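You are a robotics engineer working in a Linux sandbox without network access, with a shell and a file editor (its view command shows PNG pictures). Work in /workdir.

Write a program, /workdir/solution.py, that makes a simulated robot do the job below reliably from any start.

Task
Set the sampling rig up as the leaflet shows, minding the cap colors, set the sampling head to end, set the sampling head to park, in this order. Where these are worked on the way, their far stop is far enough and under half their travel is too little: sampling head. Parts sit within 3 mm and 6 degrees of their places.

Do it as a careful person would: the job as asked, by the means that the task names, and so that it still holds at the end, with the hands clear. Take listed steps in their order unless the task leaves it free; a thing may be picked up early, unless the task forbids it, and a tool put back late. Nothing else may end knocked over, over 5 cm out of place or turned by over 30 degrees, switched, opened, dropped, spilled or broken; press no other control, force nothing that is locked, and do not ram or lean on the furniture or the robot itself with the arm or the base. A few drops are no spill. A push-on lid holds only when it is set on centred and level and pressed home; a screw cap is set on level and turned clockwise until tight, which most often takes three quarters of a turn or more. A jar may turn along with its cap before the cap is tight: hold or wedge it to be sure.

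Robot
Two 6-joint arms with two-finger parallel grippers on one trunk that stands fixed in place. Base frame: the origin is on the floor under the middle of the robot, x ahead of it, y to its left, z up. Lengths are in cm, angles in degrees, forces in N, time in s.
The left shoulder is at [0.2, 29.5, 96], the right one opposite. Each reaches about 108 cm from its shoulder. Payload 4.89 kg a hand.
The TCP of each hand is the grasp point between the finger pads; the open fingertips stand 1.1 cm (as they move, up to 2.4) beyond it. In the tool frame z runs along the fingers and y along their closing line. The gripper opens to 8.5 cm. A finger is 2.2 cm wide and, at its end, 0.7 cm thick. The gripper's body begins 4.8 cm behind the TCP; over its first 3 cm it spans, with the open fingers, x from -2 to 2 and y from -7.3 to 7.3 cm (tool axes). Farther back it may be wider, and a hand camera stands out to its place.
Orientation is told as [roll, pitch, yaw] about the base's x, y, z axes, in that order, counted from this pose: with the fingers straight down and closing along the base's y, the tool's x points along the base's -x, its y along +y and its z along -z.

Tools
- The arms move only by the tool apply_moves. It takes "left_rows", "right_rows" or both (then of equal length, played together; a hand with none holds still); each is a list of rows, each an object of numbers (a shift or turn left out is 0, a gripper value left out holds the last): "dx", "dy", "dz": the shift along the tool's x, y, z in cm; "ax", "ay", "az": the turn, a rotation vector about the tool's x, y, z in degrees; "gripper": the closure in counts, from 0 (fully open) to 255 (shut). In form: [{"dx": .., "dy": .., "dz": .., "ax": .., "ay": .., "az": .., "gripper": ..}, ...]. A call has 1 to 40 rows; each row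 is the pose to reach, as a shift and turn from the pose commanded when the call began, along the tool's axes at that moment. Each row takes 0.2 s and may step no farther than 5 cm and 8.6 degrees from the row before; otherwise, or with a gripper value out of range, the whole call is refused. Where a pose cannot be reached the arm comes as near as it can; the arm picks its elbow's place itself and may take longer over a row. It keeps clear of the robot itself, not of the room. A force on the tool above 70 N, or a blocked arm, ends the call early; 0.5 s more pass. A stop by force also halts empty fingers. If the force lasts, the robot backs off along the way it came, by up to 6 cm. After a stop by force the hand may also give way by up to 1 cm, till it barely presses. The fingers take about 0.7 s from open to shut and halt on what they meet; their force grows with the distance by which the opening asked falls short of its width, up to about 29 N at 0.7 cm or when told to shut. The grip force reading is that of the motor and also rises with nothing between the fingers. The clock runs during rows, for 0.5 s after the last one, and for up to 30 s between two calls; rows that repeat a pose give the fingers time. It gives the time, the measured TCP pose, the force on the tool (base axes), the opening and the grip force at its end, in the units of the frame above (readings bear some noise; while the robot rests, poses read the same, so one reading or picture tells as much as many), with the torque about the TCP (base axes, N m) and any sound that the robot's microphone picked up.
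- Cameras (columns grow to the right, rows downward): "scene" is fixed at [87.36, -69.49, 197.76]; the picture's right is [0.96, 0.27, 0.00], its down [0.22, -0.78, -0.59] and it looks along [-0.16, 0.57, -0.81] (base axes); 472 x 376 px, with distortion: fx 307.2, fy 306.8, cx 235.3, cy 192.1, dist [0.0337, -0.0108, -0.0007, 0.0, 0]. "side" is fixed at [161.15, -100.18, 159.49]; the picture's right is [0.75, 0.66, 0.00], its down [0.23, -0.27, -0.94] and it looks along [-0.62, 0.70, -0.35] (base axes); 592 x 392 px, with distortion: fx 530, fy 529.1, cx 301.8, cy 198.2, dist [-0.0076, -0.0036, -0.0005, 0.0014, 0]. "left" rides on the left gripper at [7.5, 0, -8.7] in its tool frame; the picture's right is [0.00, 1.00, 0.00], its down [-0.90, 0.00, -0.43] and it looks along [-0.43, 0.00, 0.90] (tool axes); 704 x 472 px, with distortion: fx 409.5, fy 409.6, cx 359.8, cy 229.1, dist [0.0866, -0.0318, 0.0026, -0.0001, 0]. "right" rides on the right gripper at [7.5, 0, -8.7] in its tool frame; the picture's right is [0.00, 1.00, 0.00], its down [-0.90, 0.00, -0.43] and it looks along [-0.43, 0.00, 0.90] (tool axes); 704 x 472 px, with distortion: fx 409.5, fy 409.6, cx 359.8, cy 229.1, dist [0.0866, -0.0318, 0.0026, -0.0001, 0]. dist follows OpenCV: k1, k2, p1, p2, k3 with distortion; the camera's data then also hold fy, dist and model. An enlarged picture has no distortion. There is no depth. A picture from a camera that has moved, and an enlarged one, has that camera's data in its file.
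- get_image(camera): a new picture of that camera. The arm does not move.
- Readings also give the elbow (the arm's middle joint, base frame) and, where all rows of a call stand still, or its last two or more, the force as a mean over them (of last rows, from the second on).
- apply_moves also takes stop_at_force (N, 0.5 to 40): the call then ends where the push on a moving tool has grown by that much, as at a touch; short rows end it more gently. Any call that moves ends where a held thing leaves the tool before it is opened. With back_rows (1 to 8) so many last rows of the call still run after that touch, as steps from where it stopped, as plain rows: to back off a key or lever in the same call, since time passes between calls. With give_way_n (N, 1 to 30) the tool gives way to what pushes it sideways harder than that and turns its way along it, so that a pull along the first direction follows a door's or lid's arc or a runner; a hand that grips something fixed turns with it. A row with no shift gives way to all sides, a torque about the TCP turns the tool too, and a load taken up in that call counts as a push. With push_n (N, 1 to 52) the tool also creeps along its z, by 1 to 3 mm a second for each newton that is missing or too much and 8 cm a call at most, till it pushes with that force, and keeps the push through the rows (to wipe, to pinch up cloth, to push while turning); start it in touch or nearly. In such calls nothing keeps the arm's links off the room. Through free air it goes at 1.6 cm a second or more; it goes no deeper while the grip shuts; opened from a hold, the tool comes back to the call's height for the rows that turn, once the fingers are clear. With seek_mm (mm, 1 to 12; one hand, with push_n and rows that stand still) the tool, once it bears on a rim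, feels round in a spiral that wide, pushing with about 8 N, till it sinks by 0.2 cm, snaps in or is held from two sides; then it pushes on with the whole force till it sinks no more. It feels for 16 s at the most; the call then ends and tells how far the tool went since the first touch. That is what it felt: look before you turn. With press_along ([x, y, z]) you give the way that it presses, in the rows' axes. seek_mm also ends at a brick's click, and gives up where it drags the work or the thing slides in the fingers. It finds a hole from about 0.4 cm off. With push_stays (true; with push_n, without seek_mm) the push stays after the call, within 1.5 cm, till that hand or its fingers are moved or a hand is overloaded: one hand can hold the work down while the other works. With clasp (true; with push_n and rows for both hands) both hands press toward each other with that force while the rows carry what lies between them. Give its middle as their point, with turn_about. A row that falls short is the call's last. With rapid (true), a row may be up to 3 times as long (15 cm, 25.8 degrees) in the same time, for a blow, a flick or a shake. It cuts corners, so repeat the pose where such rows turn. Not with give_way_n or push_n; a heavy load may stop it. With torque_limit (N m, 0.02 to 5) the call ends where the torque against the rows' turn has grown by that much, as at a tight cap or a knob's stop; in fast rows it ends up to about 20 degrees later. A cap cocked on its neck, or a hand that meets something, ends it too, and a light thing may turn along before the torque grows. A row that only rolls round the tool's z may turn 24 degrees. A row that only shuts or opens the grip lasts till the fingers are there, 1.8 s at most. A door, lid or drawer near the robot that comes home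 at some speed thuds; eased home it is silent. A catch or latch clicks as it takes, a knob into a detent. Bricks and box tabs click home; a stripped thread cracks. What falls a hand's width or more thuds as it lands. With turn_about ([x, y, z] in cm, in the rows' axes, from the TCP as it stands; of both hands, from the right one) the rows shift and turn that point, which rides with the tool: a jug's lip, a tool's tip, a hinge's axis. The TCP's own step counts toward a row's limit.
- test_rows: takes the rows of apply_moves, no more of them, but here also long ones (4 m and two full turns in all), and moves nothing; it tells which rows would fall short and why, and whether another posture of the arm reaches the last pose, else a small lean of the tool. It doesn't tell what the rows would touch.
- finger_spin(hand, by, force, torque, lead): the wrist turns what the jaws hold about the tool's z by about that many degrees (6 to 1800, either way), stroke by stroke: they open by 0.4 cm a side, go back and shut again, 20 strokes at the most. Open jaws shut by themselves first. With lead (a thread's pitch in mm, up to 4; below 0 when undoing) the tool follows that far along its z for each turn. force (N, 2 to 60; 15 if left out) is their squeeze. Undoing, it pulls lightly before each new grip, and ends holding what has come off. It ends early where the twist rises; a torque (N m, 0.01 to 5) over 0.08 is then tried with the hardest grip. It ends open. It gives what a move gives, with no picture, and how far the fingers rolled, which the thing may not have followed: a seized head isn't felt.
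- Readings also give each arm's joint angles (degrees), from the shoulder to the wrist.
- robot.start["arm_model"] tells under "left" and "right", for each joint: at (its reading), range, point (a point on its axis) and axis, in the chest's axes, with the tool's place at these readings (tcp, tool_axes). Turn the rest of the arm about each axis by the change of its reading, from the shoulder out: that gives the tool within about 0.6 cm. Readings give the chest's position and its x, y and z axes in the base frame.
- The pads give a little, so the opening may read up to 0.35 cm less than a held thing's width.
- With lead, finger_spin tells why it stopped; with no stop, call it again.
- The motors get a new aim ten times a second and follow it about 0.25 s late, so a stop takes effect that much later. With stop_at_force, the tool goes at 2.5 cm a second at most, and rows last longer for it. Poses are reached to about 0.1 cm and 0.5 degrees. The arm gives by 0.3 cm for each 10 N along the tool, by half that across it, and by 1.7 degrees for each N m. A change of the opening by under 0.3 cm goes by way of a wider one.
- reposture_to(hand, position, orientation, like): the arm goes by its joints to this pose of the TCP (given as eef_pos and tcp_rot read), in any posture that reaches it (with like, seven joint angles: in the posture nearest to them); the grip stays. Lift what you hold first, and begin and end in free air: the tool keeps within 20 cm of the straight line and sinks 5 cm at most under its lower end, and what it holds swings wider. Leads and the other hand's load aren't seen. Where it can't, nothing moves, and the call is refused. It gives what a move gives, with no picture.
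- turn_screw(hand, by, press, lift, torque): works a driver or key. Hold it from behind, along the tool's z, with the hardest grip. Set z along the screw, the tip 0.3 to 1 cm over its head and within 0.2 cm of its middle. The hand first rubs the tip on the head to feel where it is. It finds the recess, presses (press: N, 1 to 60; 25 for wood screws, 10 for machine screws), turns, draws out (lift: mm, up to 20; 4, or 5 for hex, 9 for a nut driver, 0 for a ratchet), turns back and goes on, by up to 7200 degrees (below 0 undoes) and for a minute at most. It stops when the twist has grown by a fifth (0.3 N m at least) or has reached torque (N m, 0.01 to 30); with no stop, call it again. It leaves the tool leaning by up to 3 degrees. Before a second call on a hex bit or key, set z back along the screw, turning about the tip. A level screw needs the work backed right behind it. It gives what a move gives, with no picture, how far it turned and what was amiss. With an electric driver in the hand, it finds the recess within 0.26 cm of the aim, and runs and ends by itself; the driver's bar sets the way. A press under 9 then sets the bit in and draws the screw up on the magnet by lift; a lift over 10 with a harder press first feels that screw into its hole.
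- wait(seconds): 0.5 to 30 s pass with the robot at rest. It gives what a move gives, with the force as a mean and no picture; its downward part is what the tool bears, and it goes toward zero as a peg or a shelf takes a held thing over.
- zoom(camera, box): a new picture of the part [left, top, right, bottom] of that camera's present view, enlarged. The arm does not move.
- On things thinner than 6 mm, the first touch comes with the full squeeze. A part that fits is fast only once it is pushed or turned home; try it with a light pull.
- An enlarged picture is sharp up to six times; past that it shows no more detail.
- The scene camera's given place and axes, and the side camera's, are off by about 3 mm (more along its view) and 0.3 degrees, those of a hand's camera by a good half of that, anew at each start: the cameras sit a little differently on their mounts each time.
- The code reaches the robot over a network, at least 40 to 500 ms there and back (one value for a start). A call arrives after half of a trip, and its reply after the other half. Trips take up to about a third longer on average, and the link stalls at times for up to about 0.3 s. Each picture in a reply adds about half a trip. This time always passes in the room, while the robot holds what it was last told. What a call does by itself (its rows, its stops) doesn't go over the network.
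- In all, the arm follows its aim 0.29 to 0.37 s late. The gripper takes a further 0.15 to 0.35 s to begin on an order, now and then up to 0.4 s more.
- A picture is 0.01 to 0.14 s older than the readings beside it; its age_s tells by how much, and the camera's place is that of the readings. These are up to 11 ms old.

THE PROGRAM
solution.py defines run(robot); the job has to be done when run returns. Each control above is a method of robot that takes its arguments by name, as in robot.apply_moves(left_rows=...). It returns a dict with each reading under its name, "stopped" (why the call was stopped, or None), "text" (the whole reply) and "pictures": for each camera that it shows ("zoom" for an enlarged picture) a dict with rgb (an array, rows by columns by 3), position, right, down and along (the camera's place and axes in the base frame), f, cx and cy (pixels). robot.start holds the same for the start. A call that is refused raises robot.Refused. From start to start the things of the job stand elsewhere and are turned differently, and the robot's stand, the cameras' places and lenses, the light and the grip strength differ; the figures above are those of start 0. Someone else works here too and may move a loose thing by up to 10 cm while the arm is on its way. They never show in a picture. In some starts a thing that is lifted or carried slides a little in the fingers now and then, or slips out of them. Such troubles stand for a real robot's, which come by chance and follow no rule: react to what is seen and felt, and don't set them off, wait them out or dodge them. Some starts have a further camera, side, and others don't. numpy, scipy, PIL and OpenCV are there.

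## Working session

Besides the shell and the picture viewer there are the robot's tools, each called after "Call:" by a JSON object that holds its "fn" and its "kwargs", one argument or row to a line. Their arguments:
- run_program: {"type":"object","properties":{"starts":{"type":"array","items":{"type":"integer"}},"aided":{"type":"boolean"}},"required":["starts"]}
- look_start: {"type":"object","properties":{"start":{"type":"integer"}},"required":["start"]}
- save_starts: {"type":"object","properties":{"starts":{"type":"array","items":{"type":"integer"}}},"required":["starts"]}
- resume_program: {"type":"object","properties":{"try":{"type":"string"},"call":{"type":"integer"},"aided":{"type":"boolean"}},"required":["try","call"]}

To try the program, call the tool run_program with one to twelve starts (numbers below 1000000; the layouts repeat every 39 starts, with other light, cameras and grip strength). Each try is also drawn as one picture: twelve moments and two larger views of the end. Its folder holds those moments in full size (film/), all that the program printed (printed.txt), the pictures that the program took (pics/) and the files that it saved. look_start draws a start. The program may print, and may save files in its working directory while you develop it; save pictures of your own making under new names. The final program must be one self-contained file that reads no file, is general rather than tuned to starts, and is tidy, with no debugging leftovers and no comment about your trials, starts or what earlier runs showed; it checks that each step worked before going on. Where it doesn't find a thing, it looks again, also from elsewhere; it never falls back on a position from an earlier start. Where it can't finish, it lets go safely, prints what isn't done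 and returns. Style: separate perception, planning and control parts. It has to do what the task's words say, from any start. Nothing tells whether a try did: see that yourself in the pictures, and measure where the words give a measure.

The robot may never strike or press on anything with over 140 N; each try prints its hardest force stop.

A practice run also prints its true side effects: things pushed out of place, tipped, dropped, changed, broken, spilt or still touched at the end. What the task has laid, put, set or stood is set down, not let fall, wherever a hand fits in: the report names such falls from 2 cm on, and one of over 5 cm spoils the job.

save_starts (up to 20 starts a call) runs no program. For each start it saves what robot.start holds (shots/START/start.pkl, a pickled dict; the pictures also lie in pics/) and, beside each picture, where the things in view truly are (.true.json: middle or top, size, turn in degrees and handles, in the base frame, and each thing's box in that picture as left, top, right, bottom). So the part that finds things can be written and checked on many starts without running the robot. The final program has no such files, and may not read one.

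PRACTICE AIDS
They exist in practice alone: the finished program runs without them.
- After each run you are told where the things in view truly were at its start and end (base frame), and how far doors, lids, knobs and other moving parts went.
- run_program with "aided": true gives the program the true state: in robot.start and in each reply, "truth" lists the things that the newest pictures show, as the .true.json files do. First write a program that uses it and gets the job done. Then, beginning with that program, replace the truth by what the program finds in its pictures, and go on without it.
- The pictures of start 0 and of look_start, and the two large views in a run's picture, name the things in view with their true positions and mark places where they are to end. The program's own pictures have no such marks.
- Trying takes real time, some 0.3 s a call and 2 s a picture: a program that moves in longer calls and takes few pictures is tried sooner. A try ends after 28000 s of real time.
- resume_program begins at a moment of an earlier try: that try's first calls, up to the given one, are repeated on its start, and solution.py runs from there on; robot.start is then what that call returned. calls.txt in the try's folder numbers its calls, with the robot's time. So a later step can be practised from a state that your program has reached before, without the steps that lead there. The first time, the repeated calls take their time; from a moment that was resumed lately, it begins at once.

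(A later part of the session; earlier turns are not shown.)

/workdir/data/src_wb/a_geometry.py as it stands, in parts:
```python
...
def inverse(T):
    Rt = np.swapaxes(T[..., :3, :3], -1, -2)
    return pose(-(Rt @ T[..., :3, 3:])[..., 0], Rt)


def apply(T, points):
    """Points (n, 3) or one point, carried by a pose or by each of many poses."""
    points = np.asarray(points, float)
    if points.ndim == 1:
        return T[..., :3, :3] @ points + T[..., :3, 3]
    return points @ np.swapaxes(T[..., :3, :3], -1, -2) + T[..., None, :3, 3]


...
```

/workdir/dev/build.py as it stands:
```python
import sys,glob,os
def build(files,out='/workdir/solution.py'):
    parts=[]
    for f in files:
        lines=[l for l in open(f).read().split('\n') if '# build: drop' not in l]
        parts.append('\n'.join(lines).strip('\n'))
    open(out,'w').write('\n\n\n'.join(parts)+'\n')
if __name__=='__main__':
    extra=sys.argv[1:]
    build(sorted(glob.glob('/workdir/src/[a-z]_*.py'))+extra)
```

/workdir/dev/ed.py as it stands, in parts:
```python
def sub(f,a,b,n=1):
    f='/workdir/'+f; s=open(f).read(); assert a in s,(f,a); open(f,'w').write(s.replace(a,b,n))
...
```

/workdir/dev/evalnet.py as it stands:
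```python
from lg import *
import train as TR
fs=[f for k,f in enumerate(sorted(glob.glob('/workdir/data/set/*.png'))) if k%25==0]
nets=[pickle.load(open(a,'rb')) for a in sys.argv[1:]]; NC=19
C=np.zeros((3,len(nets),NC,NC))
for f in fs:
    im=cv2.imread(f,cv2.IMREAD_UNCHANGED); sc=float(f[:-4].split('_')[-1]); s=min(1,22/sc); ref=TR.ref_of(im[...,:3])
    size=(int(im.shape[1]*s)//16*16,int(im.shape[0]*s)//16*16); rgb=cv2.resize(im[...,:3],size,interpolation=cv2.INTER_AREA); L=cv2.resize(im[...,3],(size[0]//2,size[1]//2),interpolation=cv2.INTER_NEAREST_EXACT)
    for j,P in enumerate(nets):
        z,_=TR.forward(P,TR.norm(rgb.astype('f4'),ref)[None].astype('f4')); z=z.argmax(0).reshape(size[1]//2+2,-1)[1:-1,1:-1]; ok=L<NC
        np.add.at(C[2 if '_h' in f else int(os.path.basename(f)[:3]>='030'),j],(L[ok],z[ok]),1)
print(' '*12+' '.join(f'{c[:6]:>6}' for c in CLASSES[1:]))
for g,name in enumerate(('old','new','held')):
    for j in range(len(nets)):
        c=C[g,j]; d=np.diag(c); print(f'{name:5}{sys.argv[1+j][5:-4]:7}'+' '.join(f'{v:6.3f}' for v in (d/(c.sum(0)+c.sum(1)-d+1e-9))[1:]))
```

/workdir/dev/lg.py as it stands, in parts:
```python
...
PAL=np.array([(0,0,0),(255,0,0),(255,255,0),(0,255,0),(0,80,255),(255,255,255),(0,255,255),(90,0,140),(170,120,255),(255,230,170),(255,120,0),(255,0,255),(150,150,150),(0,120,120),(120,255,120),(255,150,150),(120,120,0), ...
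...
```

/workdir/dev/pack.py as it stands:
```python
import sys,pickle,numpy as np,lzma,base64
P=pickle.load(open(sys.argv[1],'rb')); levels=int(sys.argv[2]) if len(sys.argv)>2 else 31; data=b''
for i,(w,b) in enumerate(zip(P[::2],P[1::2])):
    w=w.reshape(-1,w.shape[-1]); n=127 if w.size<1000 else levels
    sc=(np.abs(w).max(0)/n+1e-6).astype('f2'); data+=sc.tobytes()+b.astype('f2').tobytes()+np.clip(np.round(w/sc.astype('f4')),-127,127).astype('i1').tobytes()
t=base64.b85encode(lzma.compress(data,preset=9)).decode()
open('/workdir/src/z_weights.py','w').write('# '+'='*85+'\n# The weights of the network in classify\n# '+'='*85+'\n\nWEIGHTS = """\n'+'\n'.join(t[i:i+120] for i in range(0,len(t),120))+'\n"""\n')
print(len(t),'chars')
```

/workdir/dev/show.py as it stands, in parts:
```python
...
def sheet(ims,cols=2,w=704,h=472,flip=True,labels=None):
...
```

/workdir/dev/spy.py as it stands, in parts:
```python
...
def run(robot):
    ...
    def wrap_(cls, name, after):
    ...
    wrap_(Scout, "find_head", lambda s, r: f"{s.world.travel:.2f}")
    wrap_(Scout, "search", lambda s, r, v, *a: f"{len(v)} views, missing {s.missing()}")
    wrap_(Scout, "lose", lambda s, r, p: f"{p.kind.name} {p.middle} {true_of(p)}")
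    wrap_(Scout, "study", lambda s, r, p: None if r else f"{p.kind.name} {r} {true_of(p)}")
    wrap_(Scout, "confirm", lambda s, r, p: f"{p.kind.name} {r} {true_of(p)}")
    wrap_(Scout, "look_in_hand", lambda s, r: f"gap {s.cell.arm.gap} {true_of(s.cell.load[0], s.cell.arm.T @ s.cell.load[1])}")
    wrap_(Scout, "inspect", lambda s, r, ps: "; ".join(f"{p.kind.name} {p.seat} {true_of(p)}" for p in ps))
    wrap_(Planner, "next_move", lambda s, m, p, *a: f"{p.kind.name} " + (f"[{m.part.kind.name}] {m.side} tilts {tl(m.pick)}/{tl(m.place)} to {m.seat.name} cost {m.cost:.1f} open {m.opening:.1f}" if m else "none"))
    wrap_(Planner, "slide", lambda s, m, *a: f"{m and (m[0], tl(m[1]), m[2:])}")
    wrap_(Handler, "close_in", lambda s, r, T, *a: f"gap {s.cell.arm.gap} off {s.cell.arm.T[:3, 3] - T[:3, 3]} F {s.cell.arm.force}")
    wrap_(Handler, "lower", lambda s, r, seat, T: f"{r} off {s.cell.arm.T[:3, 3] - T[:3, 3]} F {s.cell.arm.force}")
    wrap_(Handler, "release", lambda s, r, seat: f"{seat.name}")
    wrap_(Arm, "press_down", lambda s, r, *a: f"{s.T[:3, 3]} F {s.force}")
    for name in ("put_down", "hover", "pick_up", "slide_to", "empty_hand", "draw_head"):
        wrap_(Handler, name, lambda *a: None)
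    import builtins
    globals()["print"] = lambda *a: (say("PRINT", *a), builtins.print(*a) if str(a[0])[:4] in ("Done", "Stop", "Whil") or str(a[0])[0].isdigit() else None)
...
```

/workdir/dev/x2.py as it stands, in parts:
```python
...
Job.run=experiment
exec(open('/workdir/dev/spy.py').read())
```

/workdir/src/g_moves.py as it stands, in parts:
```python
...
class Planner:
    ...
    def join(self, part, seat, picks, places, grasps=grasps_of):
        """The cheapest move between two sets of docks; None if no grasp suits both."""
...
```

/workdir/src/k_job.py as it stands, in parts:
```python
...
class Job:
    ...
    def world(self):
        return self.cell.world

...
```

View /workdir/v/a.png

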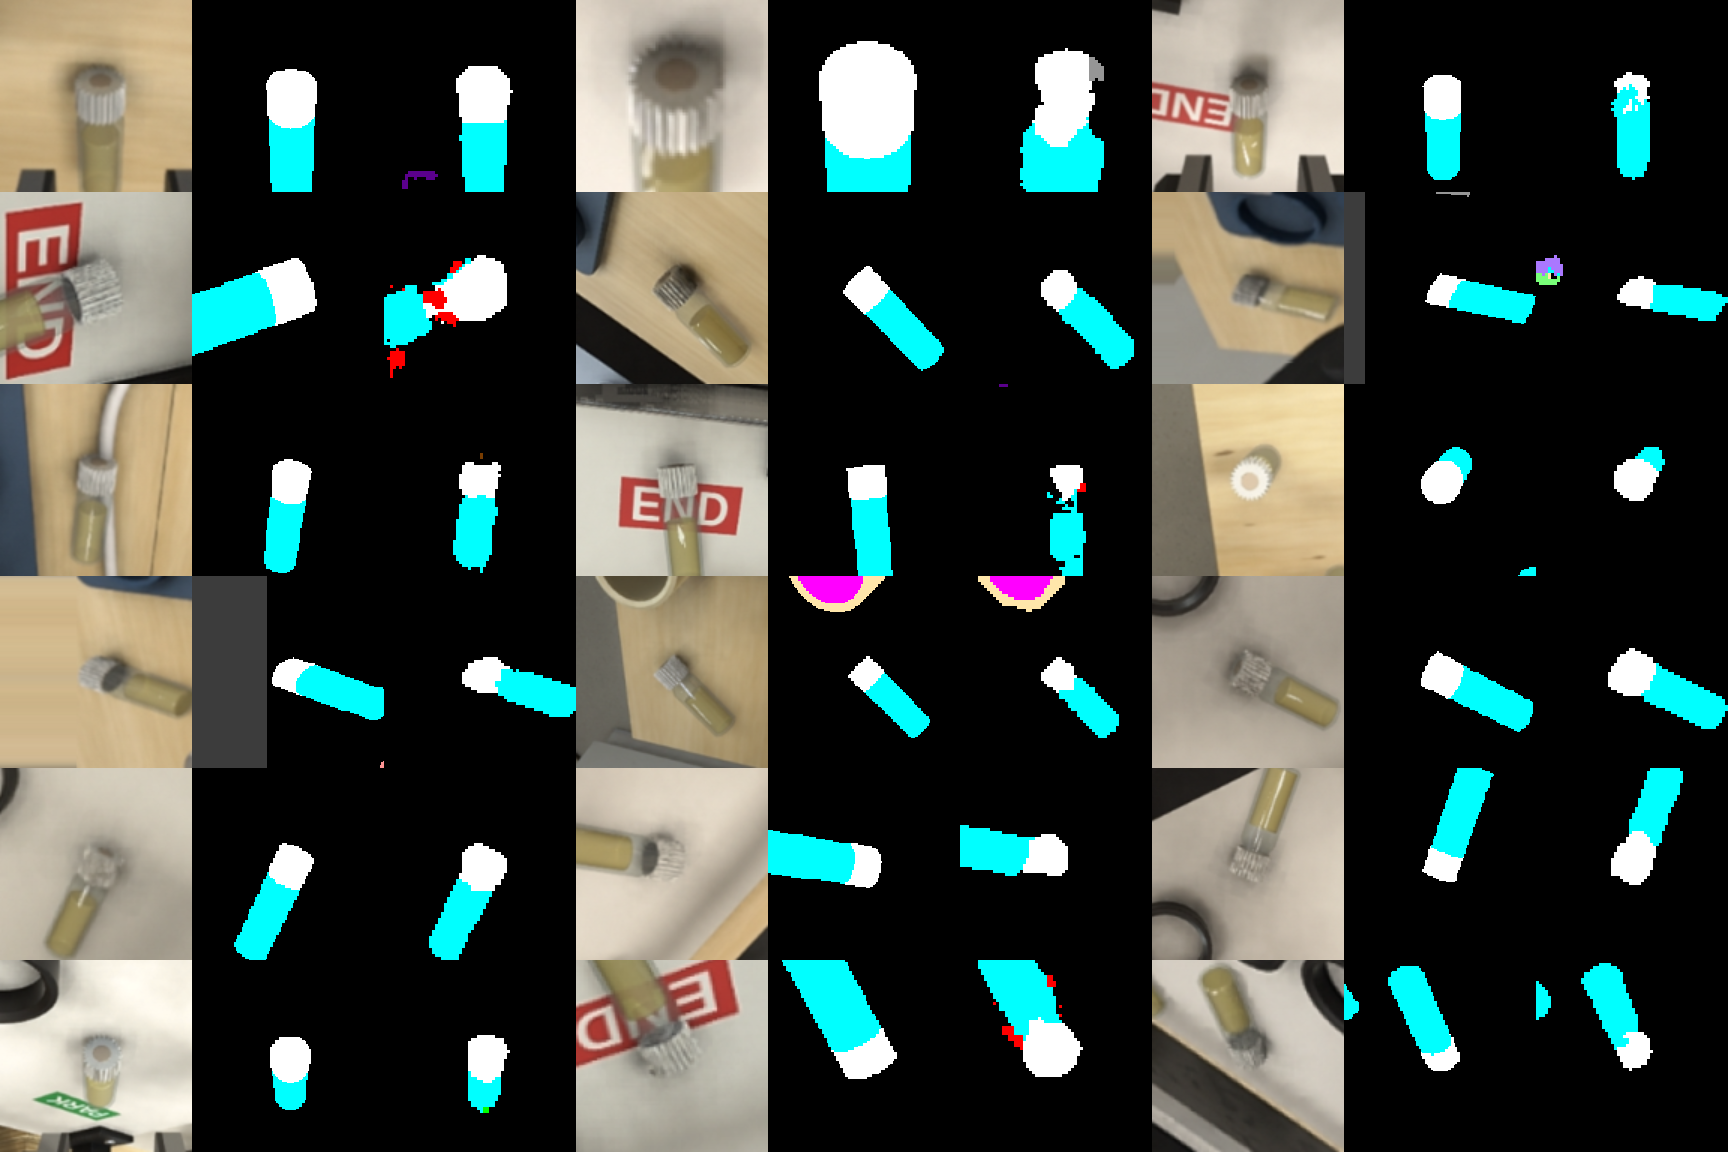

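```bash
cd /workdir; python3 - <<'E'
s=open('dev/evalnet.py').read()
s=s.replace("C=np.zeros((3,","bad=[]; C=np.zeros((3,").replace("        np.add.at(C","        fp=(z==5)&(L!=5)&ok; bad+=[(fp.sum(),rgb,z,f)]*(j==len(nets)-1); bad=sorted(bad,key=lambda b:-b[0])[:8]\n        np.add.at(C")
s+='''
for j in range(len(nets)):
    c=C[:2,j].sum(0); d=np.diag(c); print('recall      '+' '.join(f'{v:6.3f}' for v in (d/(c.sum(1)+1e-9))[1:])); print('precision   '+' '.join(f'{v:6.3f}' for v in (d/(c.sum(0)+1e-9))[1:]))
print([(b[0],os.path.basename(b[3])) for b in bad], C[:,-1,5].sum())
sheet([cv2.resize(x,(440,296),interpolation=cv2.INTER_NEAREST) for b in bad for x in (b[1],PAL[b[2]])],4)
'''
open('dev/evalnet.py','w').write(s)
E
python3 dev/evalnet.py data/net7.pkl data/net8.pkl | tail -5; sed -n 1,64p src/e_parts.py
```

```text
recall       0.895  0.920  0.911  0.883  0.827  0.840  0.883  0.860  0.856  0.913  0.896  0.907  0.831  0.874  0.651  0.234  0.072  0.473
precision    0.891  0.897  0.885  0.857  0.743  0.854  0.911  0.884  0.835  0.866  0.912  0.887  0.821  0.813  0.628  0.060  0.012  0.682
recall       0.883  0.917  0.906  0.878  0.820  0.840  0.902  0.879  0.859  0.911  0.902  0.910  0.834  0.866  0.655  0.303  0.068  0.401
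precision    0.903  0.907  0.893  0.874  0.678  0.865  0.910  0.891  0.824  0.894  0.927  0.893  0.832  0.811  0.594  0.060  0.015  0.707
[(np.int64(495), '021_start147_n272_19.0.png'), (np.int64(494), '021_start122_n473_16.5.png'), (np.int64(449), '030_start5006_n229_19.8.png'), (np.int64(369), '019_start92_n280_13.4.png'), (np.int64(349), '018_start91_n559_16.7.png'), (np.int64(269), '020_start116_n323_8.6.png'), (np.int64(252), '030_start1184_n95_20.7.png'), (np.int64(238), '021_start126_n561_13.1.png')] 29172.0
from d_rig import *  # build: drop
from z_weights import WEIGHTS  # build: drop

# =====================================================================================
# Perception: the loose parts
# =====================================================================================

LAYERS = [("down", 3, 16), ("conv", 16, 16), ("down", 16, 32), ("conv", 32, 32), ("down", 32, 32), ("conv", 32, 32),
          ("down", 32, 32), ("conv", 32, 32), ("conv", 32, 32), ("up", 32, 32), ("conv", 32, 32), ("up", 32, 32),
          ("conv", 32, 32), ("up", 32, 16), ("conv", 16, 32), ("out", 32, len(CLASSES))]
OPENINGS = ("mouth", "well")
LARGEST_SCALE = 27.0
PAD_MIDDLE = np.array([0.0, 0.0, 1.5])


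@cache
def network():
    """Matrix and bias of each layer. WEIGHTS holds, for each, the columns' scales, the bias and the rounded matrix."""
    data, at, layers = lzma.decompress(base64.b85decode("".join(WEIGHTS.split()))), 0, []
    for kind, inputs, outputs in LAYERS:
        rows, columns = inputs * {"down": 4, "conv": 9}.get(kind, 1), outputs * (4 if kind == "up" else 1)
        scale, bias = np.frombuffer(data, np.float16, 2 * columns, at).astype(np.float32).reshape(2, columns)
        layers.append((np.frombuffer(data, np.int8, rows * columns, at + 4 * columns).reshape(rows, columns) * scale, bias))
        at += (4 + rows) * columns
    return layers


def classify(rgb, white):
    """The probability of each class at every second pixel, by a small U-shaped convolutional network."""
    height, width = rgb.shape[:2]
    x = np.pad((np.sqrt(rgb / np.float32(white)) - 0.7) * 4, ((0, -height % 16), (0, -width % 16), (0, 0)), mode="edge")
    skips = []
    for (kind, inputs, outputs), (matrix, bias) in zip(LAYERS, network()):
        h, w = x.shape[:2]
        if kind == "down":
            skips.append(x)
            x = np.maximum(x.reshape(h // 2, 2, w // 2, -1).swapaxes(1, 2).reshape(h // 2, w // 2, -1) @ matrix + bias, 0)
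        elif kind == "conv":
            padded = np.pad(x, ((1, 1), (1, 1), (0, 0)))
            rows = np.concatenate([padded[:, k:k + w] for k in range(3)], axis=-1)
            total = sum(rows[k:k + h] @ part for k, part in enumerate(np.split(matrix, 3)))
            x = np.maximum(total + bias + (x if inputs == outputs else 0), 0)
        elif kind == "up":
            x = (x @ matrix + bias).reshape(h, w, 2, -1).swapaxes(1, 2).reshape(2 * h, 2 * w, -1) + skips.pop()
        else:
            x = x @ matrix + bias
    x = np.exp(x - x.max(axis=-1, keepdims=True))[:height // 2, :width // 2]
    return x / x.sum(axis=-1, keepdims=True)


def label(view, focus):
    """Adds the class maps to a view, working at a size that suits things as far away as the focus."""
    size = 2 * np.round(view.size / 2 * min(1.0, LARGEST_SCALE / view.scale_at(focus))).astype(int)
    chances = classify(cv2.resize(view.rgb, tuple(size), interpolation=cv2.INTER_AREA), np.percentile(view.rgb, 85) + 10)
    view.labels = np.round(255 * np.moveaxis(chances, -1, 0)).astype(np.uint8)
    return view


def class_map(view, names):
    total = view.labels[[CLASSES.index(name) for name in set(names)]].sum(axis=0, dtype=np.float32) / 255
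    return cv2.resize(total, tuple(view.size), interpolation=cv2.INTER_LINEAR)


def in_sight(view, points, solids, slack=0.3):
```

View /workdir/v/a.png

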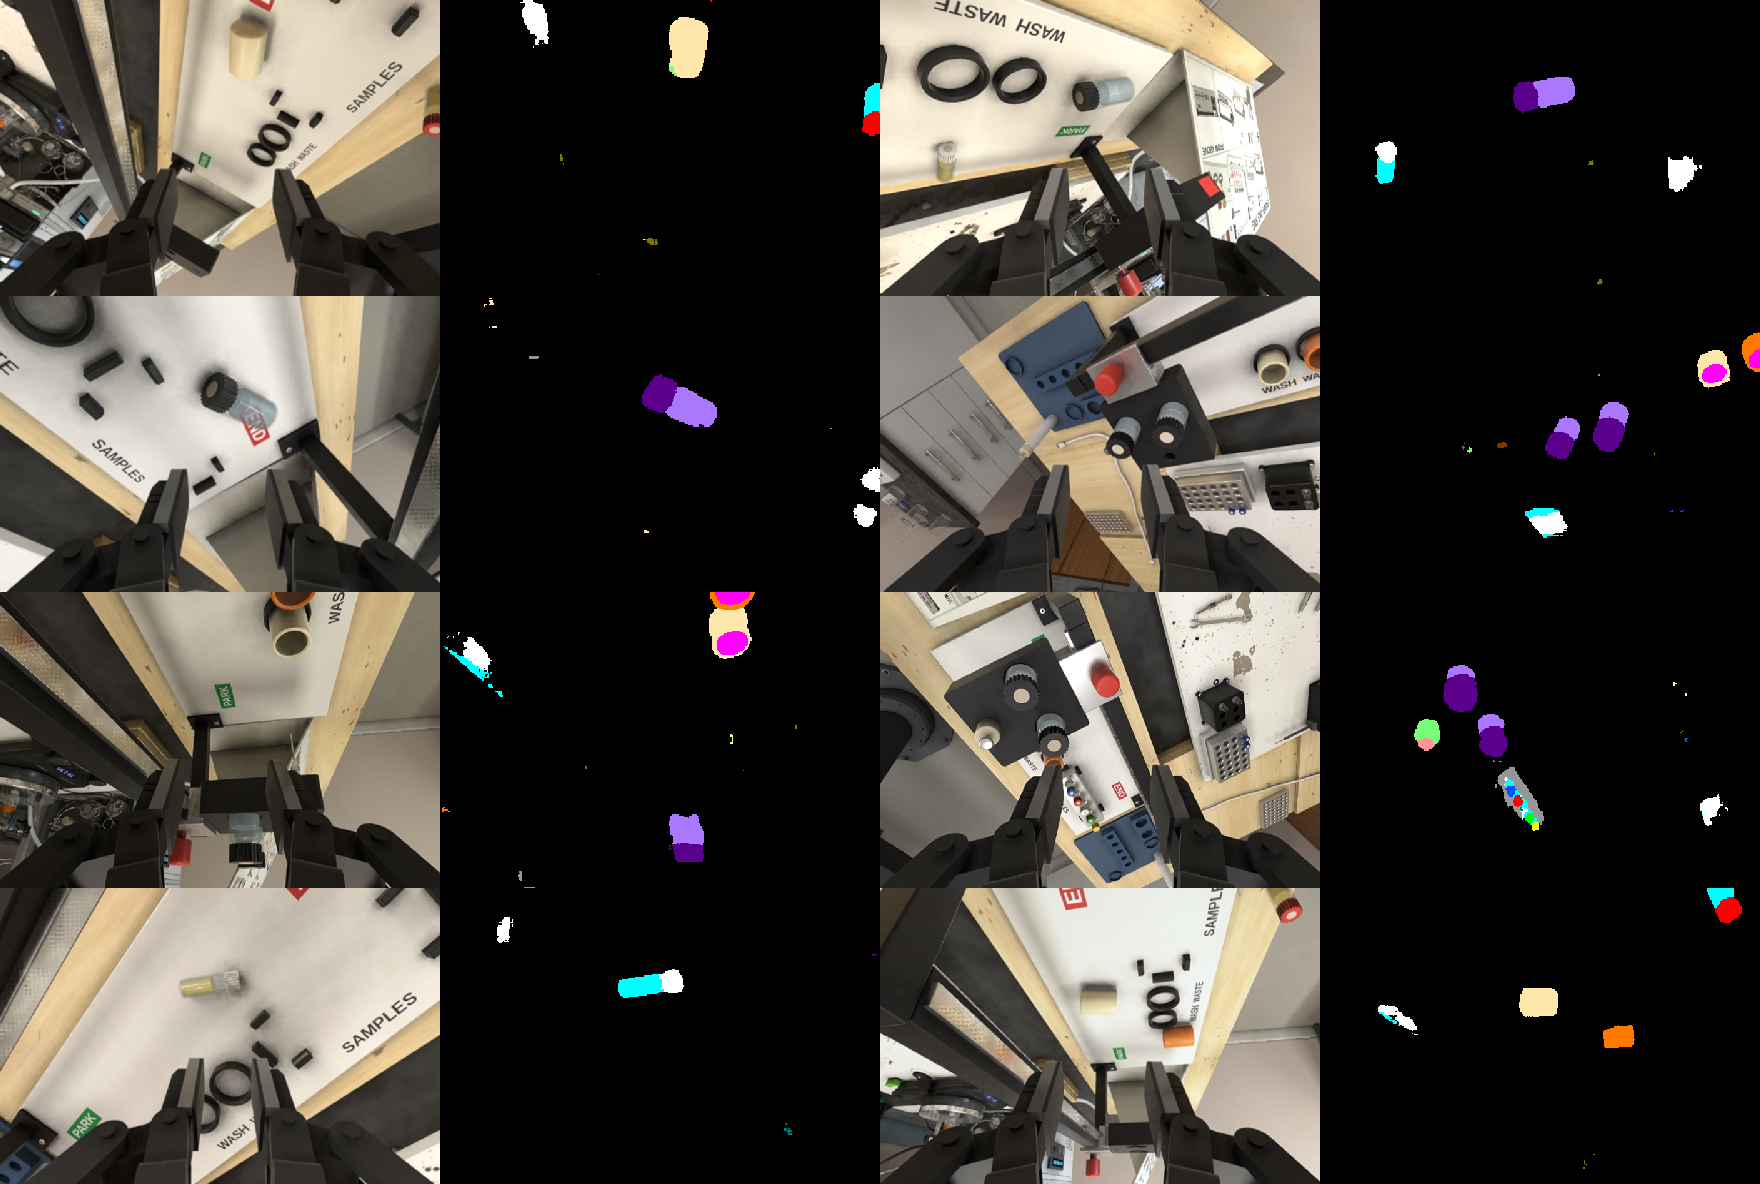

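```bash
cd /workdir; cp src/z_weights.py data/z_weights7.py; python3 dev/pack.py data/net8.pkl; cd dev; python3 - <<'E'
from ed import *
sub('dev/spy.py','''    wrap_(Planner, "slide"''','''    wrap_(Planner, "way_to_free", lambda s, m, p: f"{p.kind.name} {apply(inverse(s.world.stage), p.middle)} {m and (m[0], [o.kind.name for o in m[1]], m[2])}")
    wrap_(Planner, "slide"''')
E
cd ..; rm -f runs/030_*/log.pkl.bak data/mem.npy; python3 dev/build.py dev/awkward.py dev/spy.py; python3 -c "import solution"; ls STOP
```

```text
71795 chars
ls: cannot access 'STOP': No such file or directory
```

Call:
{"fn": "run_program", "kwargs": {
  "starts": [5002,5006,5017,5024,5031,5044,5047,5051],
  "aided": true
}}

```text
start 5002: the program ran to its end; ended at 1615 s after 604 calls; force stops 0; side effects: none; picture: runs/031_start5002/film.png
truly, at the start (base frame, cm): sampling rig stage middle [69.5, 12.5, 99.4], turned -90.0 degrees; five-well block middle [79.8, -31.1, 92.4], turned -96.0 degrees; green-capped screening vial middle [69.0, -29.3, 93.6], turned 163.0 degrees; white-capped screening vial middle [69.9, -19.9, 93.6], turned 28.0 degrees; yellow-capped screening vial middle [70.1, -14.9, 93.6], turned 39.0 degrees; red-capped screening vial middle [57.9, -38.7, 93.0], turned -175.0 degrees; blue-capped screening vial middle [62.0, -15.0, 93.6], turned -179.0 degrees; black-capped rinse vial middle [71.5, -40.2, 93.8], turned -122.0 degrees; black-capped rinse vial middle [55.8, -20.2, 93.8], turned 79.0 degrees; cream wash cup middle [62.4, -43.7, 92.8], turned 0.0 degrees; orange waste cup middle [55.9, -30.4, 93.1], turned -86.0 degrees; sampling syringe middle [74.1, -33.3, 97.8], turned -90.0 degrees; sampling head middle [70.2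, 28.7, 106.9], slid to 0.0 (shut 0.0, open 32.4)
truly, at the end (base frame, cm): sampling rig stage middle [69.5, 12.5, 99.4], turned -90.0 degrees; five-well block middle [65.5, 0.7, 93.4], turned -90.0 degrees; green-capped screening vial middle [65.5, -2.2, 95.0], turned -103.0 degrees; white-capped screening vial middle [65.5, 0.8, 95.0], turned 148.0 degrees; yellow-capped screening vial middle [65.5, -5.1, 95.0], turned 100.0 degrees; red-capped screening vial middle [65.5, 3.6, 95.0], turned -115.0 degrees; blue-capped screening vial middle [65.5, 6.5, 95.0], turned -179.0 degrees; black-capped rinse vial middle [70.7, 31.4, 108.8], turned 178.0 degrees; black-capped rinse vial middle [70.7, 25.9, 108.8], turned 150.0 degrees; cream wash cup middle [65.5, 17.6, 94.2], turned 50.0 degrees; orange waste cup middle [65.5, 12.7, 94.2], turned 35.0 degrees; sampling syringe middle [65.5, 28.7, 104.7], turned 39.0 degrees; sampling head middle [70.2, 28.7, 106.9], slid to -0.0 (shut 0.0, open 32.4)
truly, parts that move: sampling head slides from 0 (shut) to 324 (open) mm: 0 at the start, 0 to 324 on the way, -0 at the end; stir knob turns from 0 (shut) to 270 (open) degrees: 0 at the start, 0 to 0 on the way, 0 at the end; hotplate power switch turns from -12 (shut) to 12 (open) degrees: 12 at the start, 12 to 12 on the way, 12 at the end
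Done: the rig is set up, and its head has been at END and is back at PARK.
604 calls 183 pictures 127 s cpu 2153 s real

start 5006: the program ran to its end; ended at 1620 s after 622 calls; force stops 0; side effects: none; picture: runs/031_start5006/film.png
truly, at the start (base frame, cm): sampling rig stage middle [71.0, 2.7, 99.4], turned 93.0 degrees; five-well block middle [60.7, -31.7, 92.6], turned -90.0 degrees; green-capped screening vial middle [60.2, -50.0, 93.0], turned 63.0 degrees; white-capped screening vial middle [57.3, -17.8, 93.0], turned 168.0 degrees; yellow-capped screening vial middle [66.9, -53.5, 93.0], turned -19.0 degrees; red-capped screening vial middle [79.9, -30.1, 93.0], turned -52.0 degrees; blue-capped screening vial middle [68.9, -36.3, 93.6], turned -68.0 degrees; black-capped rinse vial middle [70.1, -30.7, 94.4], turned -115.0 degrees; black-capped rinse vial middle [69.5, -24.3, 94.4], turned -150.0 degrees; cream wash cup middle [79.7, -39.5, 92.8], turned 134.0 degrees; orange waste cup middle [77.0, -51.8, 92.8], turned -107.0 degrees; sampling syringe middle [74.1, -43.3, 97.8], turned -90.0 degrees; sampling head middle [71.2, -13.5, 106.9], slid to 0.0 (shut 0.0, open 32.4)
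truly, at the end (base frame, cm): sampling rig stage middle [71.0, 2.7, 99.4], turned 93.0 degrees; five-well block middle [74.4, 14.6, 93.4], turned 93.0 degrees; green-capped screening vial middle [74.2, 17.6, 95.0], turned 46.0 degrees; white-capped screening vial middle [74.4, 14.7, 95.0], turned -124.0 degrees; yellow-capped screening vial middle [74.0, 20.4, 95.0], turned -55.0 degrees; red-capped screening vial middle [74.5, 11.8, 95.0], turned -120.0 degrees; blue-capped screening vial middle [74.7, 8.8, 95.0], turned 146.0 degrees; black-capped rinse vial middle [70.8, -16.3, 108.8], turned -75.0 degrees; black-capped rinse vial middle [70.5, -10.7, 108.8], turned 73.0 degrees; cream wash cup middle [75.2, -2.1, 94.2], turned 107.0 degrees; orange waste cup middle [75.0, 2.6, 94.2], turned -71.0 degrees; sampling syringe middle [75.9, -13.3, 104.7], turned 54.0 degrees; sampling head middle [71.2, -13.5, 106.9], slid to 0.0 (shut 0.0, open 32.4)
truly, parts that move: sampling head slides from 0 (shut) to 324 (open) mm: 0 at the start, 0 to 324 on the way, 0 at the end; hotplate power switch turns from -12 (shut) to 12 (open) degrees: 12 at the start, 12 to 12 on the way, 12 at the end; stir knob turns from 0 (shut) to 270 (open) degrees: 0 at the start, 0 to 0 on the way, 0 at the end
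Done: the rig is set up, and its head has been at END and is back at PARK.
622 calls 178 pictures 121 s cpu 2129 s real

start 5017: the program ran to its end; ended at 1911 s after 762 calls; force stops 0; side effects: none; picture: runs/031_start5017/film.png
truly, at the start (base frame, cm): sampling rig stage middle [69.5, 2.5, 99.4], turned -90.0 degrees; five-well block middle [79.7, -44.9, 92.5], turned 90.0 degrees; green-capped screening vial middle [58.2, -50.2, 93.0], turned -104.0 degrees; white-capped screening vial middle [80.2, -33.4, 91.4], turned 90.0 degrees; yellow-capped screening vial middle [74.0, -34.4, 93.6], turned 170.0 degrees; red-capped screening vial middle [70.9, -41.7, 93.6], turned -90.0 degrees; blue-capped screening vial middle [64.7, -45.4, 93.6], turned 71.0 degrees; black-capped rinse vial middle [74.1, -26.1, 94.4], turned -90.0 degrees; black-capped rinse vial middle [72.3, -48.9, 93.8], turned -38.0 degrees; cream wash cup middle [66.7, -51.4, 92.8], turned 67.0 degrees; orange waste cup middle [60.0, -34.6, 93.4], turned 133.0 degrees; sampling syringe middle [74.1, -43.3, 97.8], turned -90.0 degrees; sampling head middle [70.2, 18.7, 106.9], slid to 0.0 (shut 0.0, open 32.4)
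truly, at the end (base frame, cm): sampling rig stage middle [69.5, 2.5, 99.4], turned -90.0 degrees; five-well block middle [65.5, -9.3, 93.4], turned 90.0 degrees; green-capped screening vial middle [65.5, -12.2, 95.0], turned 9.0 degrees; white-capped screening vial middle [65.5, -9.3, 95.0], turned 12.0 degrees; yellow-capped screening vial middle [65.5, -15.0, 95.0], turned -130.0 degrees; red-capped screening vial middle [65.5, -6.3, 95.0], turned -30.0 degrees; blue-capped screening vial middle [65.5, -3.4, 95.0], turned 71.0 degrees; black-capped rinse vial middle [70.7, 21.5, 108.8], turned -1.0 degrees; black-capped rinse vial middle [70.7, 15.9, 108.8], turned -98.0 degrees; cream wash cup middle [65.5, 7.5, 94.2], turned 37.0 degrees; orange waste cup middle [65.5, 2.7, 94.2], turned -176.0 degrees; sampling syringe middle [65.5, 18.7, 104.7], turned 24.0 degrees; sampling head middle [70.2, 18.7, 106.9], slid to 0.0 (shut 0.0, open 32.4)
truly, parts that move: sampling head slides from 0 (shut) to 324 (open) mm: 0 at the start, 0 to 324 on the way, 0 at the end; stir knob turns from 0 (shut) to 270 (open) degrees: 0 at the start, 0 to 0 on the way, 0 at the end; hotplate power switch turns from -12 (shut) to 12 (open) degrees: 12 at the start, 12 to 12 on the way, 12 at the end
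Done: the rig is set up, and its head has been at END and is back at PARK.
762 calls 240 pictures 150 s cpu 2619 s real

start 5024: the program ran to its end; ended at 1967 s after 688 calls; force stops 0; side effects: none; picture: runs/031_start5024/film.png
truly, at the start (base frame, cm): sampling rig stage middle [59.5, 17.5, 99.4], turned -90.0 degrees; five-well block middle [50.7, -16.7, 92.6], turned -90.0 degrees; green-capped screening vial middle [56.0, -10.7, 93.6], turned -90.0 degrees; white-capped screening vial middle [70.4, -15.8, 93.0], turned -121.0 degrees; yellow-capped screening vial middle [70.6, -25.4, 93.0], turned -60.0 degrees; red-capped screening vial middle [60.2, -15.7, 93.6], turned -95.0 degrees; blue-capped screening vial middle [47.9, -38.3, 93.0], turned 102.0 degrees; black-capped rinse vial middle [52.2, -35.7, 93.8], turned 122.0 degrees; black-capped rinse vial middle [60.9, -36.0, 93.8], turned 92.0 degrees; cream wash cup middle [50.9, -28.4, 93.4], turned -90.0 degrees; orange waste cup middle [64.1, -22.0, 93.4], turned -90.0 degrees; sampling syringe middle [64.1, -28.3, 97.8], turned -90.0 degrees; sampling head middle [60.2, 33.7, 106.9], slid to 0.0 (shut 0.0, open 32.4)
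truly, at the end (base frame, cm): sampling rig stage middle [59.5, 17.5, 99.4], turned -90.0 degrees; five-well block middle [55.5, 5.7, 93.4], turned -90.0 degrees; green-capped screening vial middle [55.4, 2.8, 95.0], turned -30.0 degrees; white-capped screening vial middle [55.5, 5.7, 95.0], turned 158.0 degrees; yellow-capped screening vial middle [55.5, -0.1, 95.0], turned -107.0 degrees; red-capped screening vial middle [55.5, 8.6, 95.0], turned -36.0 degrees; blue-capped screening vial middle [55.6, 11.5, 95.0], turned 102.0 degrees; black-capped rinse vial middle [60.7, 30.9, 108.8], turned -142.0 degrees; black-capped rinse vial middle [60.7, 36.5, 108.8], turned -127.0 degrees; cream wash cup middle [55.5, 22.5, 94.2], turned -51.0 degrees; orange waste cup middle [55.5, 17.7, 94.2], turned -80.0 degrees; sampling syringe middle [55.5, 33.7, 104.7], turned -41.0 degrees; sampling head middle [60.2, 33.7, 106.9], slid to -0.0 (shut 0.0, open 32.4)
truly, parts that move: sampling head slides from 0 (shut) to 324 (open) mm: 0 at the start, 0 to 324 on the way, -0 at the end; stir knob turns from 0 (shut) to 270 (open) degrees: 0 at the start, 0 to 0 on the way, 0 at the end; heat knob turns from 0 (shut) to 270 (open) degrees: 0 at the start, 0 to 0 on the way, 0 at the end; hotplate power switch turns from -12 (shut) to 12 (open) degrees: 12 at the start, 12 to 12 on the way, 12 at the end
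Done: the rig is set up, and its head has been at END and is back at PARK.
688 calls 204 pictures 144 s cpu 2487 s real

start 5031: the program ran to its end; ended at 1863 s after 716 calls; force stops 0; side effects: none; picture: runs/031_start5031/film.png
truly, at the start (base frame, cm): sampling rig stage middle [74.5, 7.5, 99.4], turned -90.0 degrees; five-well block middle [65.7, -26.7, 92.6], turned -90.0 degrees; green-capped screening vial middle [83.6, -49.3, 93.0], turned -48.0 degrees; white-capped screening vial middle [63.8, -45.6, 93.0], turned -13.0 degrees; yellow-capped screening vial middle [75.3, -37.9, 93.6], turned -7.0 degrees; red-capped screening vial middle [74.3, -19.0, 93.6], turned 90.0 degrees; blue-capped screening vial middle [69.1, -39.5, 93.6], turned -23.0 degrees; black-capped rinse vial middle [68.8, -44.4, 93.8], turned 79.0 degrees; black-capped rinse vial middle [76.5, -45.4, 93.8], turned 158.0 degrees; cream wash cup middle [85.4, -32.7, 92.8], turned -136.0 degrees; orange waste cup middle [83.6, -23.7, 93.1], turned 39.0 degrees; sampling syringe middle [79.1, -38.3, 97.8], turned -90.0 degrees; sampling head middle [75.2, 23.7, 106.9], slid to 0.0 (shut 0.0, open 32.4)
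truly, at the end (base frame, cm): sampling rig stage middle [74.5, 7.5, 99.4], turned -90.0 degrees; five-well block middle [70.5, -4.3, 93.4], turned 90.0 degrees; green-capped screening vial middle [70.4, -7.2, 95.0], turned 156.0 degrees; white-capped screening vial middle [70.5, -4.4, 95.0], turned 97.0 degrees; yellow-capped screening vial middle [70.4, -10.1, 95.0], turned -76.0 degrees; red-capped screening vial middle [70.5, -1.5, 95.0], turned 150.0 degrees; blue-capped screening vial middle [70.5, 1.5, 95.0], turned -23.0 degrees; black-capped rinse vial middle [75.7, 20.9, 108.8], turned 168.0 degrees; black-capped rinse vial middle [75.7, 26.5, 108.8], turned 13.0 degrees; cream wash cup middle [70.4, 12.5, 94.2], turned -95.0 degrees; orange waste cup middle [70.4, 7.6, 94.2], turned 44.0 degrees; sampling syringe middle [70.5, 23.7, 104.7], turned 29.0 degrees; sampling head middle [75.2, 23.7, 106.9], slid to 0.0 (shut 0.0, open 32.4)
truly, parts that move: sampling head slides from 0 (shut) to 324 (open) mm: 0 at the start, 0 to 324 on the way, 0 at the end; hotplate power switch turns from -12 (shut) to 12 (open) degrees: 12 at the start, 12 to 12 on the way, 12 at the end; heat knob turns from 0 (shut) to 270 (open) degrees: 0 at the start, 0 to 0 on the way, 0 at the end; stir knob turns from 0 (shut) to 270 (open) degrees: 0 at the start, 0 to 0 on the way, 0 at the end
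Done: the rig is set up, and its head has been at END and is back at PARK.
716 calls 204 pictures 133 s cpu 2483 s real

start 5044: the program ran to its end; ended at 1739 s after 648 calls; force stops 0; side effects: none; picture: runs/031_start5044/film.png
truly, at the start (base frame, cm): sampling rig stage middle [64.5, 22.5, 99.4], turned -90.0 degrees; five-well block middle [55.7, -11.7, 92.6], turned -90.0 degrees; green-capped screening vial middle [75.5, -11.0, 93.0], turned 57.0 degrees; white-capped screening vial middle [65.2, -17.2, 93.6], turned 20.0 degrees; yellow-capped screening vial middle [51.8, 5.3, 93.0], turned -23.0 degrees; red-capped screening vial middle [51.8, 13.5, 93.0], turned -5.0 degrees; blue-capped screening vial middle [65.0, -32.7, 93.0], turned 104.0 degrees; black-capped rinse vial middle [68.9, -31.3, 93.8], turned 1.0 degrees; black-capped rinse vial middle [75.0, -21.8, 93.8], turned 52.0 degrees; cream wash cup middle [52.6, -24.9, 93.4], turned -63.0 degrees; orange waste cup middle [75.1, -34.1, 93.0], turned 104.0 degrees; sampling syringe middle [69.1, -23.3, 97.8], turned -90.0 degrees; sampling head middle [65.2, 38.7, 106.9], slid to 0.0 (shut 0.0, open 32.4)
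truly, at the end (base frame, cm): sampling rig stage middle [64.5, 22.5, 99.4], turned -90.0 degrees; five-well block middle [60.5, 10.7, 93.4], turned -90.0 degrees; green-capped screening vial middle [60.5, 7.7, 95.0], turned -101.0 degrees; white-capped screening vial middle [60.5, 10.7, 95.0], turned -130.0 degrees; yellow-capped screening vial middle [60.5, 4.9, 95.0], turned 37.0 degrees; red-capped screening vial middle [60.5, 13.6, 95.0], turned 54.0 degrees; blue-capped screening vial middle [60.5, 16.4, 95.0], turned 105.0 degrees; black-capped rinse vial middle [65.7, 35.9, 108.8], turned 34.0 degrees; black-capped rinse vial middle [65.7, 41.5, 108.8], turned 165.0 degrees; cream wash cup middle [60.4, 27.5, 94.2], turned -24.0 degrees; orange waste cup middle [60.5, 22.6, 94.2], turned -68.0 degrees; sampling syringe middle [60.5, 38.7, 104.7], turned -40.0 degrees; sampling head middle [65.2, 38.7, 106.9], slid to -0.0 (shut 0.0, open 32.4)
truly, parts that move: sampling head slides from 0 (shut) to 324 (open) mm: 0 at the start, 0 to 324 on the way, -0 at the end; stir knob turns from 0 (shut) to 270 (open) degrees: 0 at the start, 0 to 0 on the way, 0 at the end; hotplate power switch turns from -12 (shut) to 12 (open) degrees: 12 at the start, 12 to 12 on the way, 12 at the end
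Done: the rig is set up, and its head has been at END and is back at PARK.
648 calls 197 pictures 139 s cpu 2337 s real

start 5047: the program ran to its end; ended at 1888 s after 863 calls; force stops 0; side effects: rig vial yellow broken; picture: runs/031_start5047/film.png
truly, at the start (base frame, cm): sampling rig stage middle [64.5, 17.5, 99.4], turned -90.0 degrees; five-well block middle [55.7, -16.7, 92.6], turned -90.0 degrees; green-capped screening vial middle [63.0, -32.8, 93.0], turned 74.0 degrees; white-capped screening vial middle [67.4, -39.6, 93.0], turned 180.0 degrees; yellow-capped screening vial middle [73.3, -36.5, 93.0], turned 139.0 degrees; red-capped screening vial middle [60.2, -36.8, 93.0], turned 29.0 degrees; blue-capped screening vial middle [75.5, -23.9, 93.0], turned -8.0 degrees; black-capped rinse vial middle [69.1, -11.1, 94.4], turned -90.0 degrees; black-capped rinse vial middle [54.1, -35.0, 93.8], turned 19.0 degrees; cream wash cup middle [75.2, -28.7, 92.8], turned 3.0 degrees; orange waste cup middle [75.3, -9.7, 92.8], turned -173.0 degrees; sampling syringe middle [69.1, -28.3, 97.8], turned -90.0 degrees; sampling head middle [65.2, 33.7, 106.9], slid to 0.0 (shut 0.0, open 32.4)
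truly, at the end (base frame, cm): sampling rig stage middle [64.5, 17.5, 99.4], turned -90.0 degrees; five-well block middle [60.5, 5.7, 93.4], turned -90.0 degrees; green-capped screening vial middle [60.5, 2.8, 95.0], turned 134.0 degrees; white-capped screening vial middle [60.6, 5.7, 95.0], turned -34.0 degrees; yellow-capped screening vial middle [702.7, -976.2, -6000.0], turned -63.0 degrees; red-capped screening vial middle [60.5, 8.6, 95.0], turned 90.0 degrees; blue-capped screening vial middle [60.5, 11.4, 95.0], turned -98.0 degrees; black-capped rinse vial middle [68.4, 30.7, 93.5], turned 71.0 degrees; black-capped rinse vial middle [64.4, 19.4, 93.5], turned -178.0 degrees; cream wash cup middle [75.2, -28.7, 92.8], turned 3.0 degrees; orange waste cup middle [75.3, -9.7, 92.8], turned -173.0 degrees; sampling syringe middle [69.1, -28.3, 97.8], turned -90.0 degrees; sampling head middle [65.2, 33.7, 106.9], slid to 0.0 (shut 0.0, open 32.4)
truly, parts that move: sampling head slides from 0 (shut) to 324 (open) mm: 0 at the start, 0 to 134.3 on the way, 0 at the end; stir knob turns from 0 (shut) to 270 (open) degrees: 0 at the start, 0 to 0 on the way, 0 at the end; hotplate power switch turns from -12 (shut) to 12 (open) degrees: 12 at the start, 12 to 12 on the way, 12 at the end
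Stopped: could not fill: well 5. Not done: set the sampling rig up; set the head to END; set the head to PARK.
863 calls 357 pictures 201 s cpu 2546 s real

start 5051: the program ran to its end; ended at 3098 s after 1342 calls; force stops 0; side effects: none; picture: runs/031_start5051/film.png
truly, at the start (base frame, cm): sampling rig stage middle [69.5, 12.5, 99.4], turned -90.0 degrees; five-well block middle [60.7, -21.7, 92.6], turned -90.0 degrees; green-capped screening vial middle [74.4, -42.7, 93.0], turned -107.0 degrees; white-capped screening vial middle [79.1, -35.0, 92.1], turned 60.0 degrees; yellow-capped screening vial middle [73.8, -15.6, 93.6], turned -108.0 degrees; red-capped screening vial middle [70.7, -44.1, 93.0], turned 133.0 degrees; blue-capped screening vial middle [67.7, -32.7, 93.6], turned -136.0 degrees; black-capped rinse vial middle [79.6, -27.8, 93.8], turned 3.0 degrees; black-capped rinse vial middle [66.2, -41.5, 93.8], turned -71.0 degrees; cream wash cup middle [59.5, -42.3, 92.8], turned 111.0 degrees; orange waste cup middle [80.6, -21.9, 92.8], turned -31.0 degrees; sampling syringe middle [74.1, -33.3, 97.8], turned -90.0 degrees; sampling head middle [70.2, 28.7, 106.9], slid to 0.0 (shut 0.0, open 32.4)
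truly, at the end (base frame, cm): sampling rig stage middle [69.5, 12.5, 99.4], turned -90.0 degrees; five-well block middle [65.5, 0.8, 93.4], turned -90.0 degrees; green-capped screening vial middle [65.5, -2.2, 95.0], turned 99.0 degrees; white-capped screening vial middle [65.5, 0.8, 95.0], turned 92.0 degrees; yellow-capped screening vial middle [65.5, -5.0, 95.0], turned -38.0 degrees; red-capped screening vial middle [65.5, 3.7, 95.0], turned 133.0 degrees; blue-capped screening vial middle [65.5, 6.6, 95.0], turned -28.0 degrees; black-capped rinse vial middle [79.6, -27.8, 93.8], turned 3.0 degrees; black-capped rinse vial middle [66.2, -41.5, 93.8], turned -71.0 degrees; cream wash cup middle [60.3, -18.8, 92.9], turned 169.0 degrees; orange waste cup middle [65.4, 12.7, 94.2], turned -44.0 degrees; sampling syringe middle [74.1, -33.3, 97.8], turned -90.0 degrees; sampling head middle [70.2, 28.7, 106.9], slid to 0.0 (shut 0.0, open 32.4); rig parts board middle [67.5, -24.5, 96.0], turned -90.0 degrees; aluminum vial block middle [97.2, -5.8, 94.0], turned -90.0 degrees; vial cap middle [99.9, -1.3, 97.1], turned -90.0 degrees
truly, parts that move: sampling head slides from 0 (shut) to 324 (open) mm: 0 at the start, 0 to 135.1 on the way, 0 at the end; stir knob turns from 0 (shut) to 270 (open) degrees: 0 at the start, 0 to 0 on the way, 0 at the end; hotplate power switch turns from -12 (shut) to 12 (open) degrees: 12 at the start, 12 to 12 on the way, 12 at the end
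RuntimeError: out of practice time

1342 calls 563 pictures 371 s cpu 4202 s real
```

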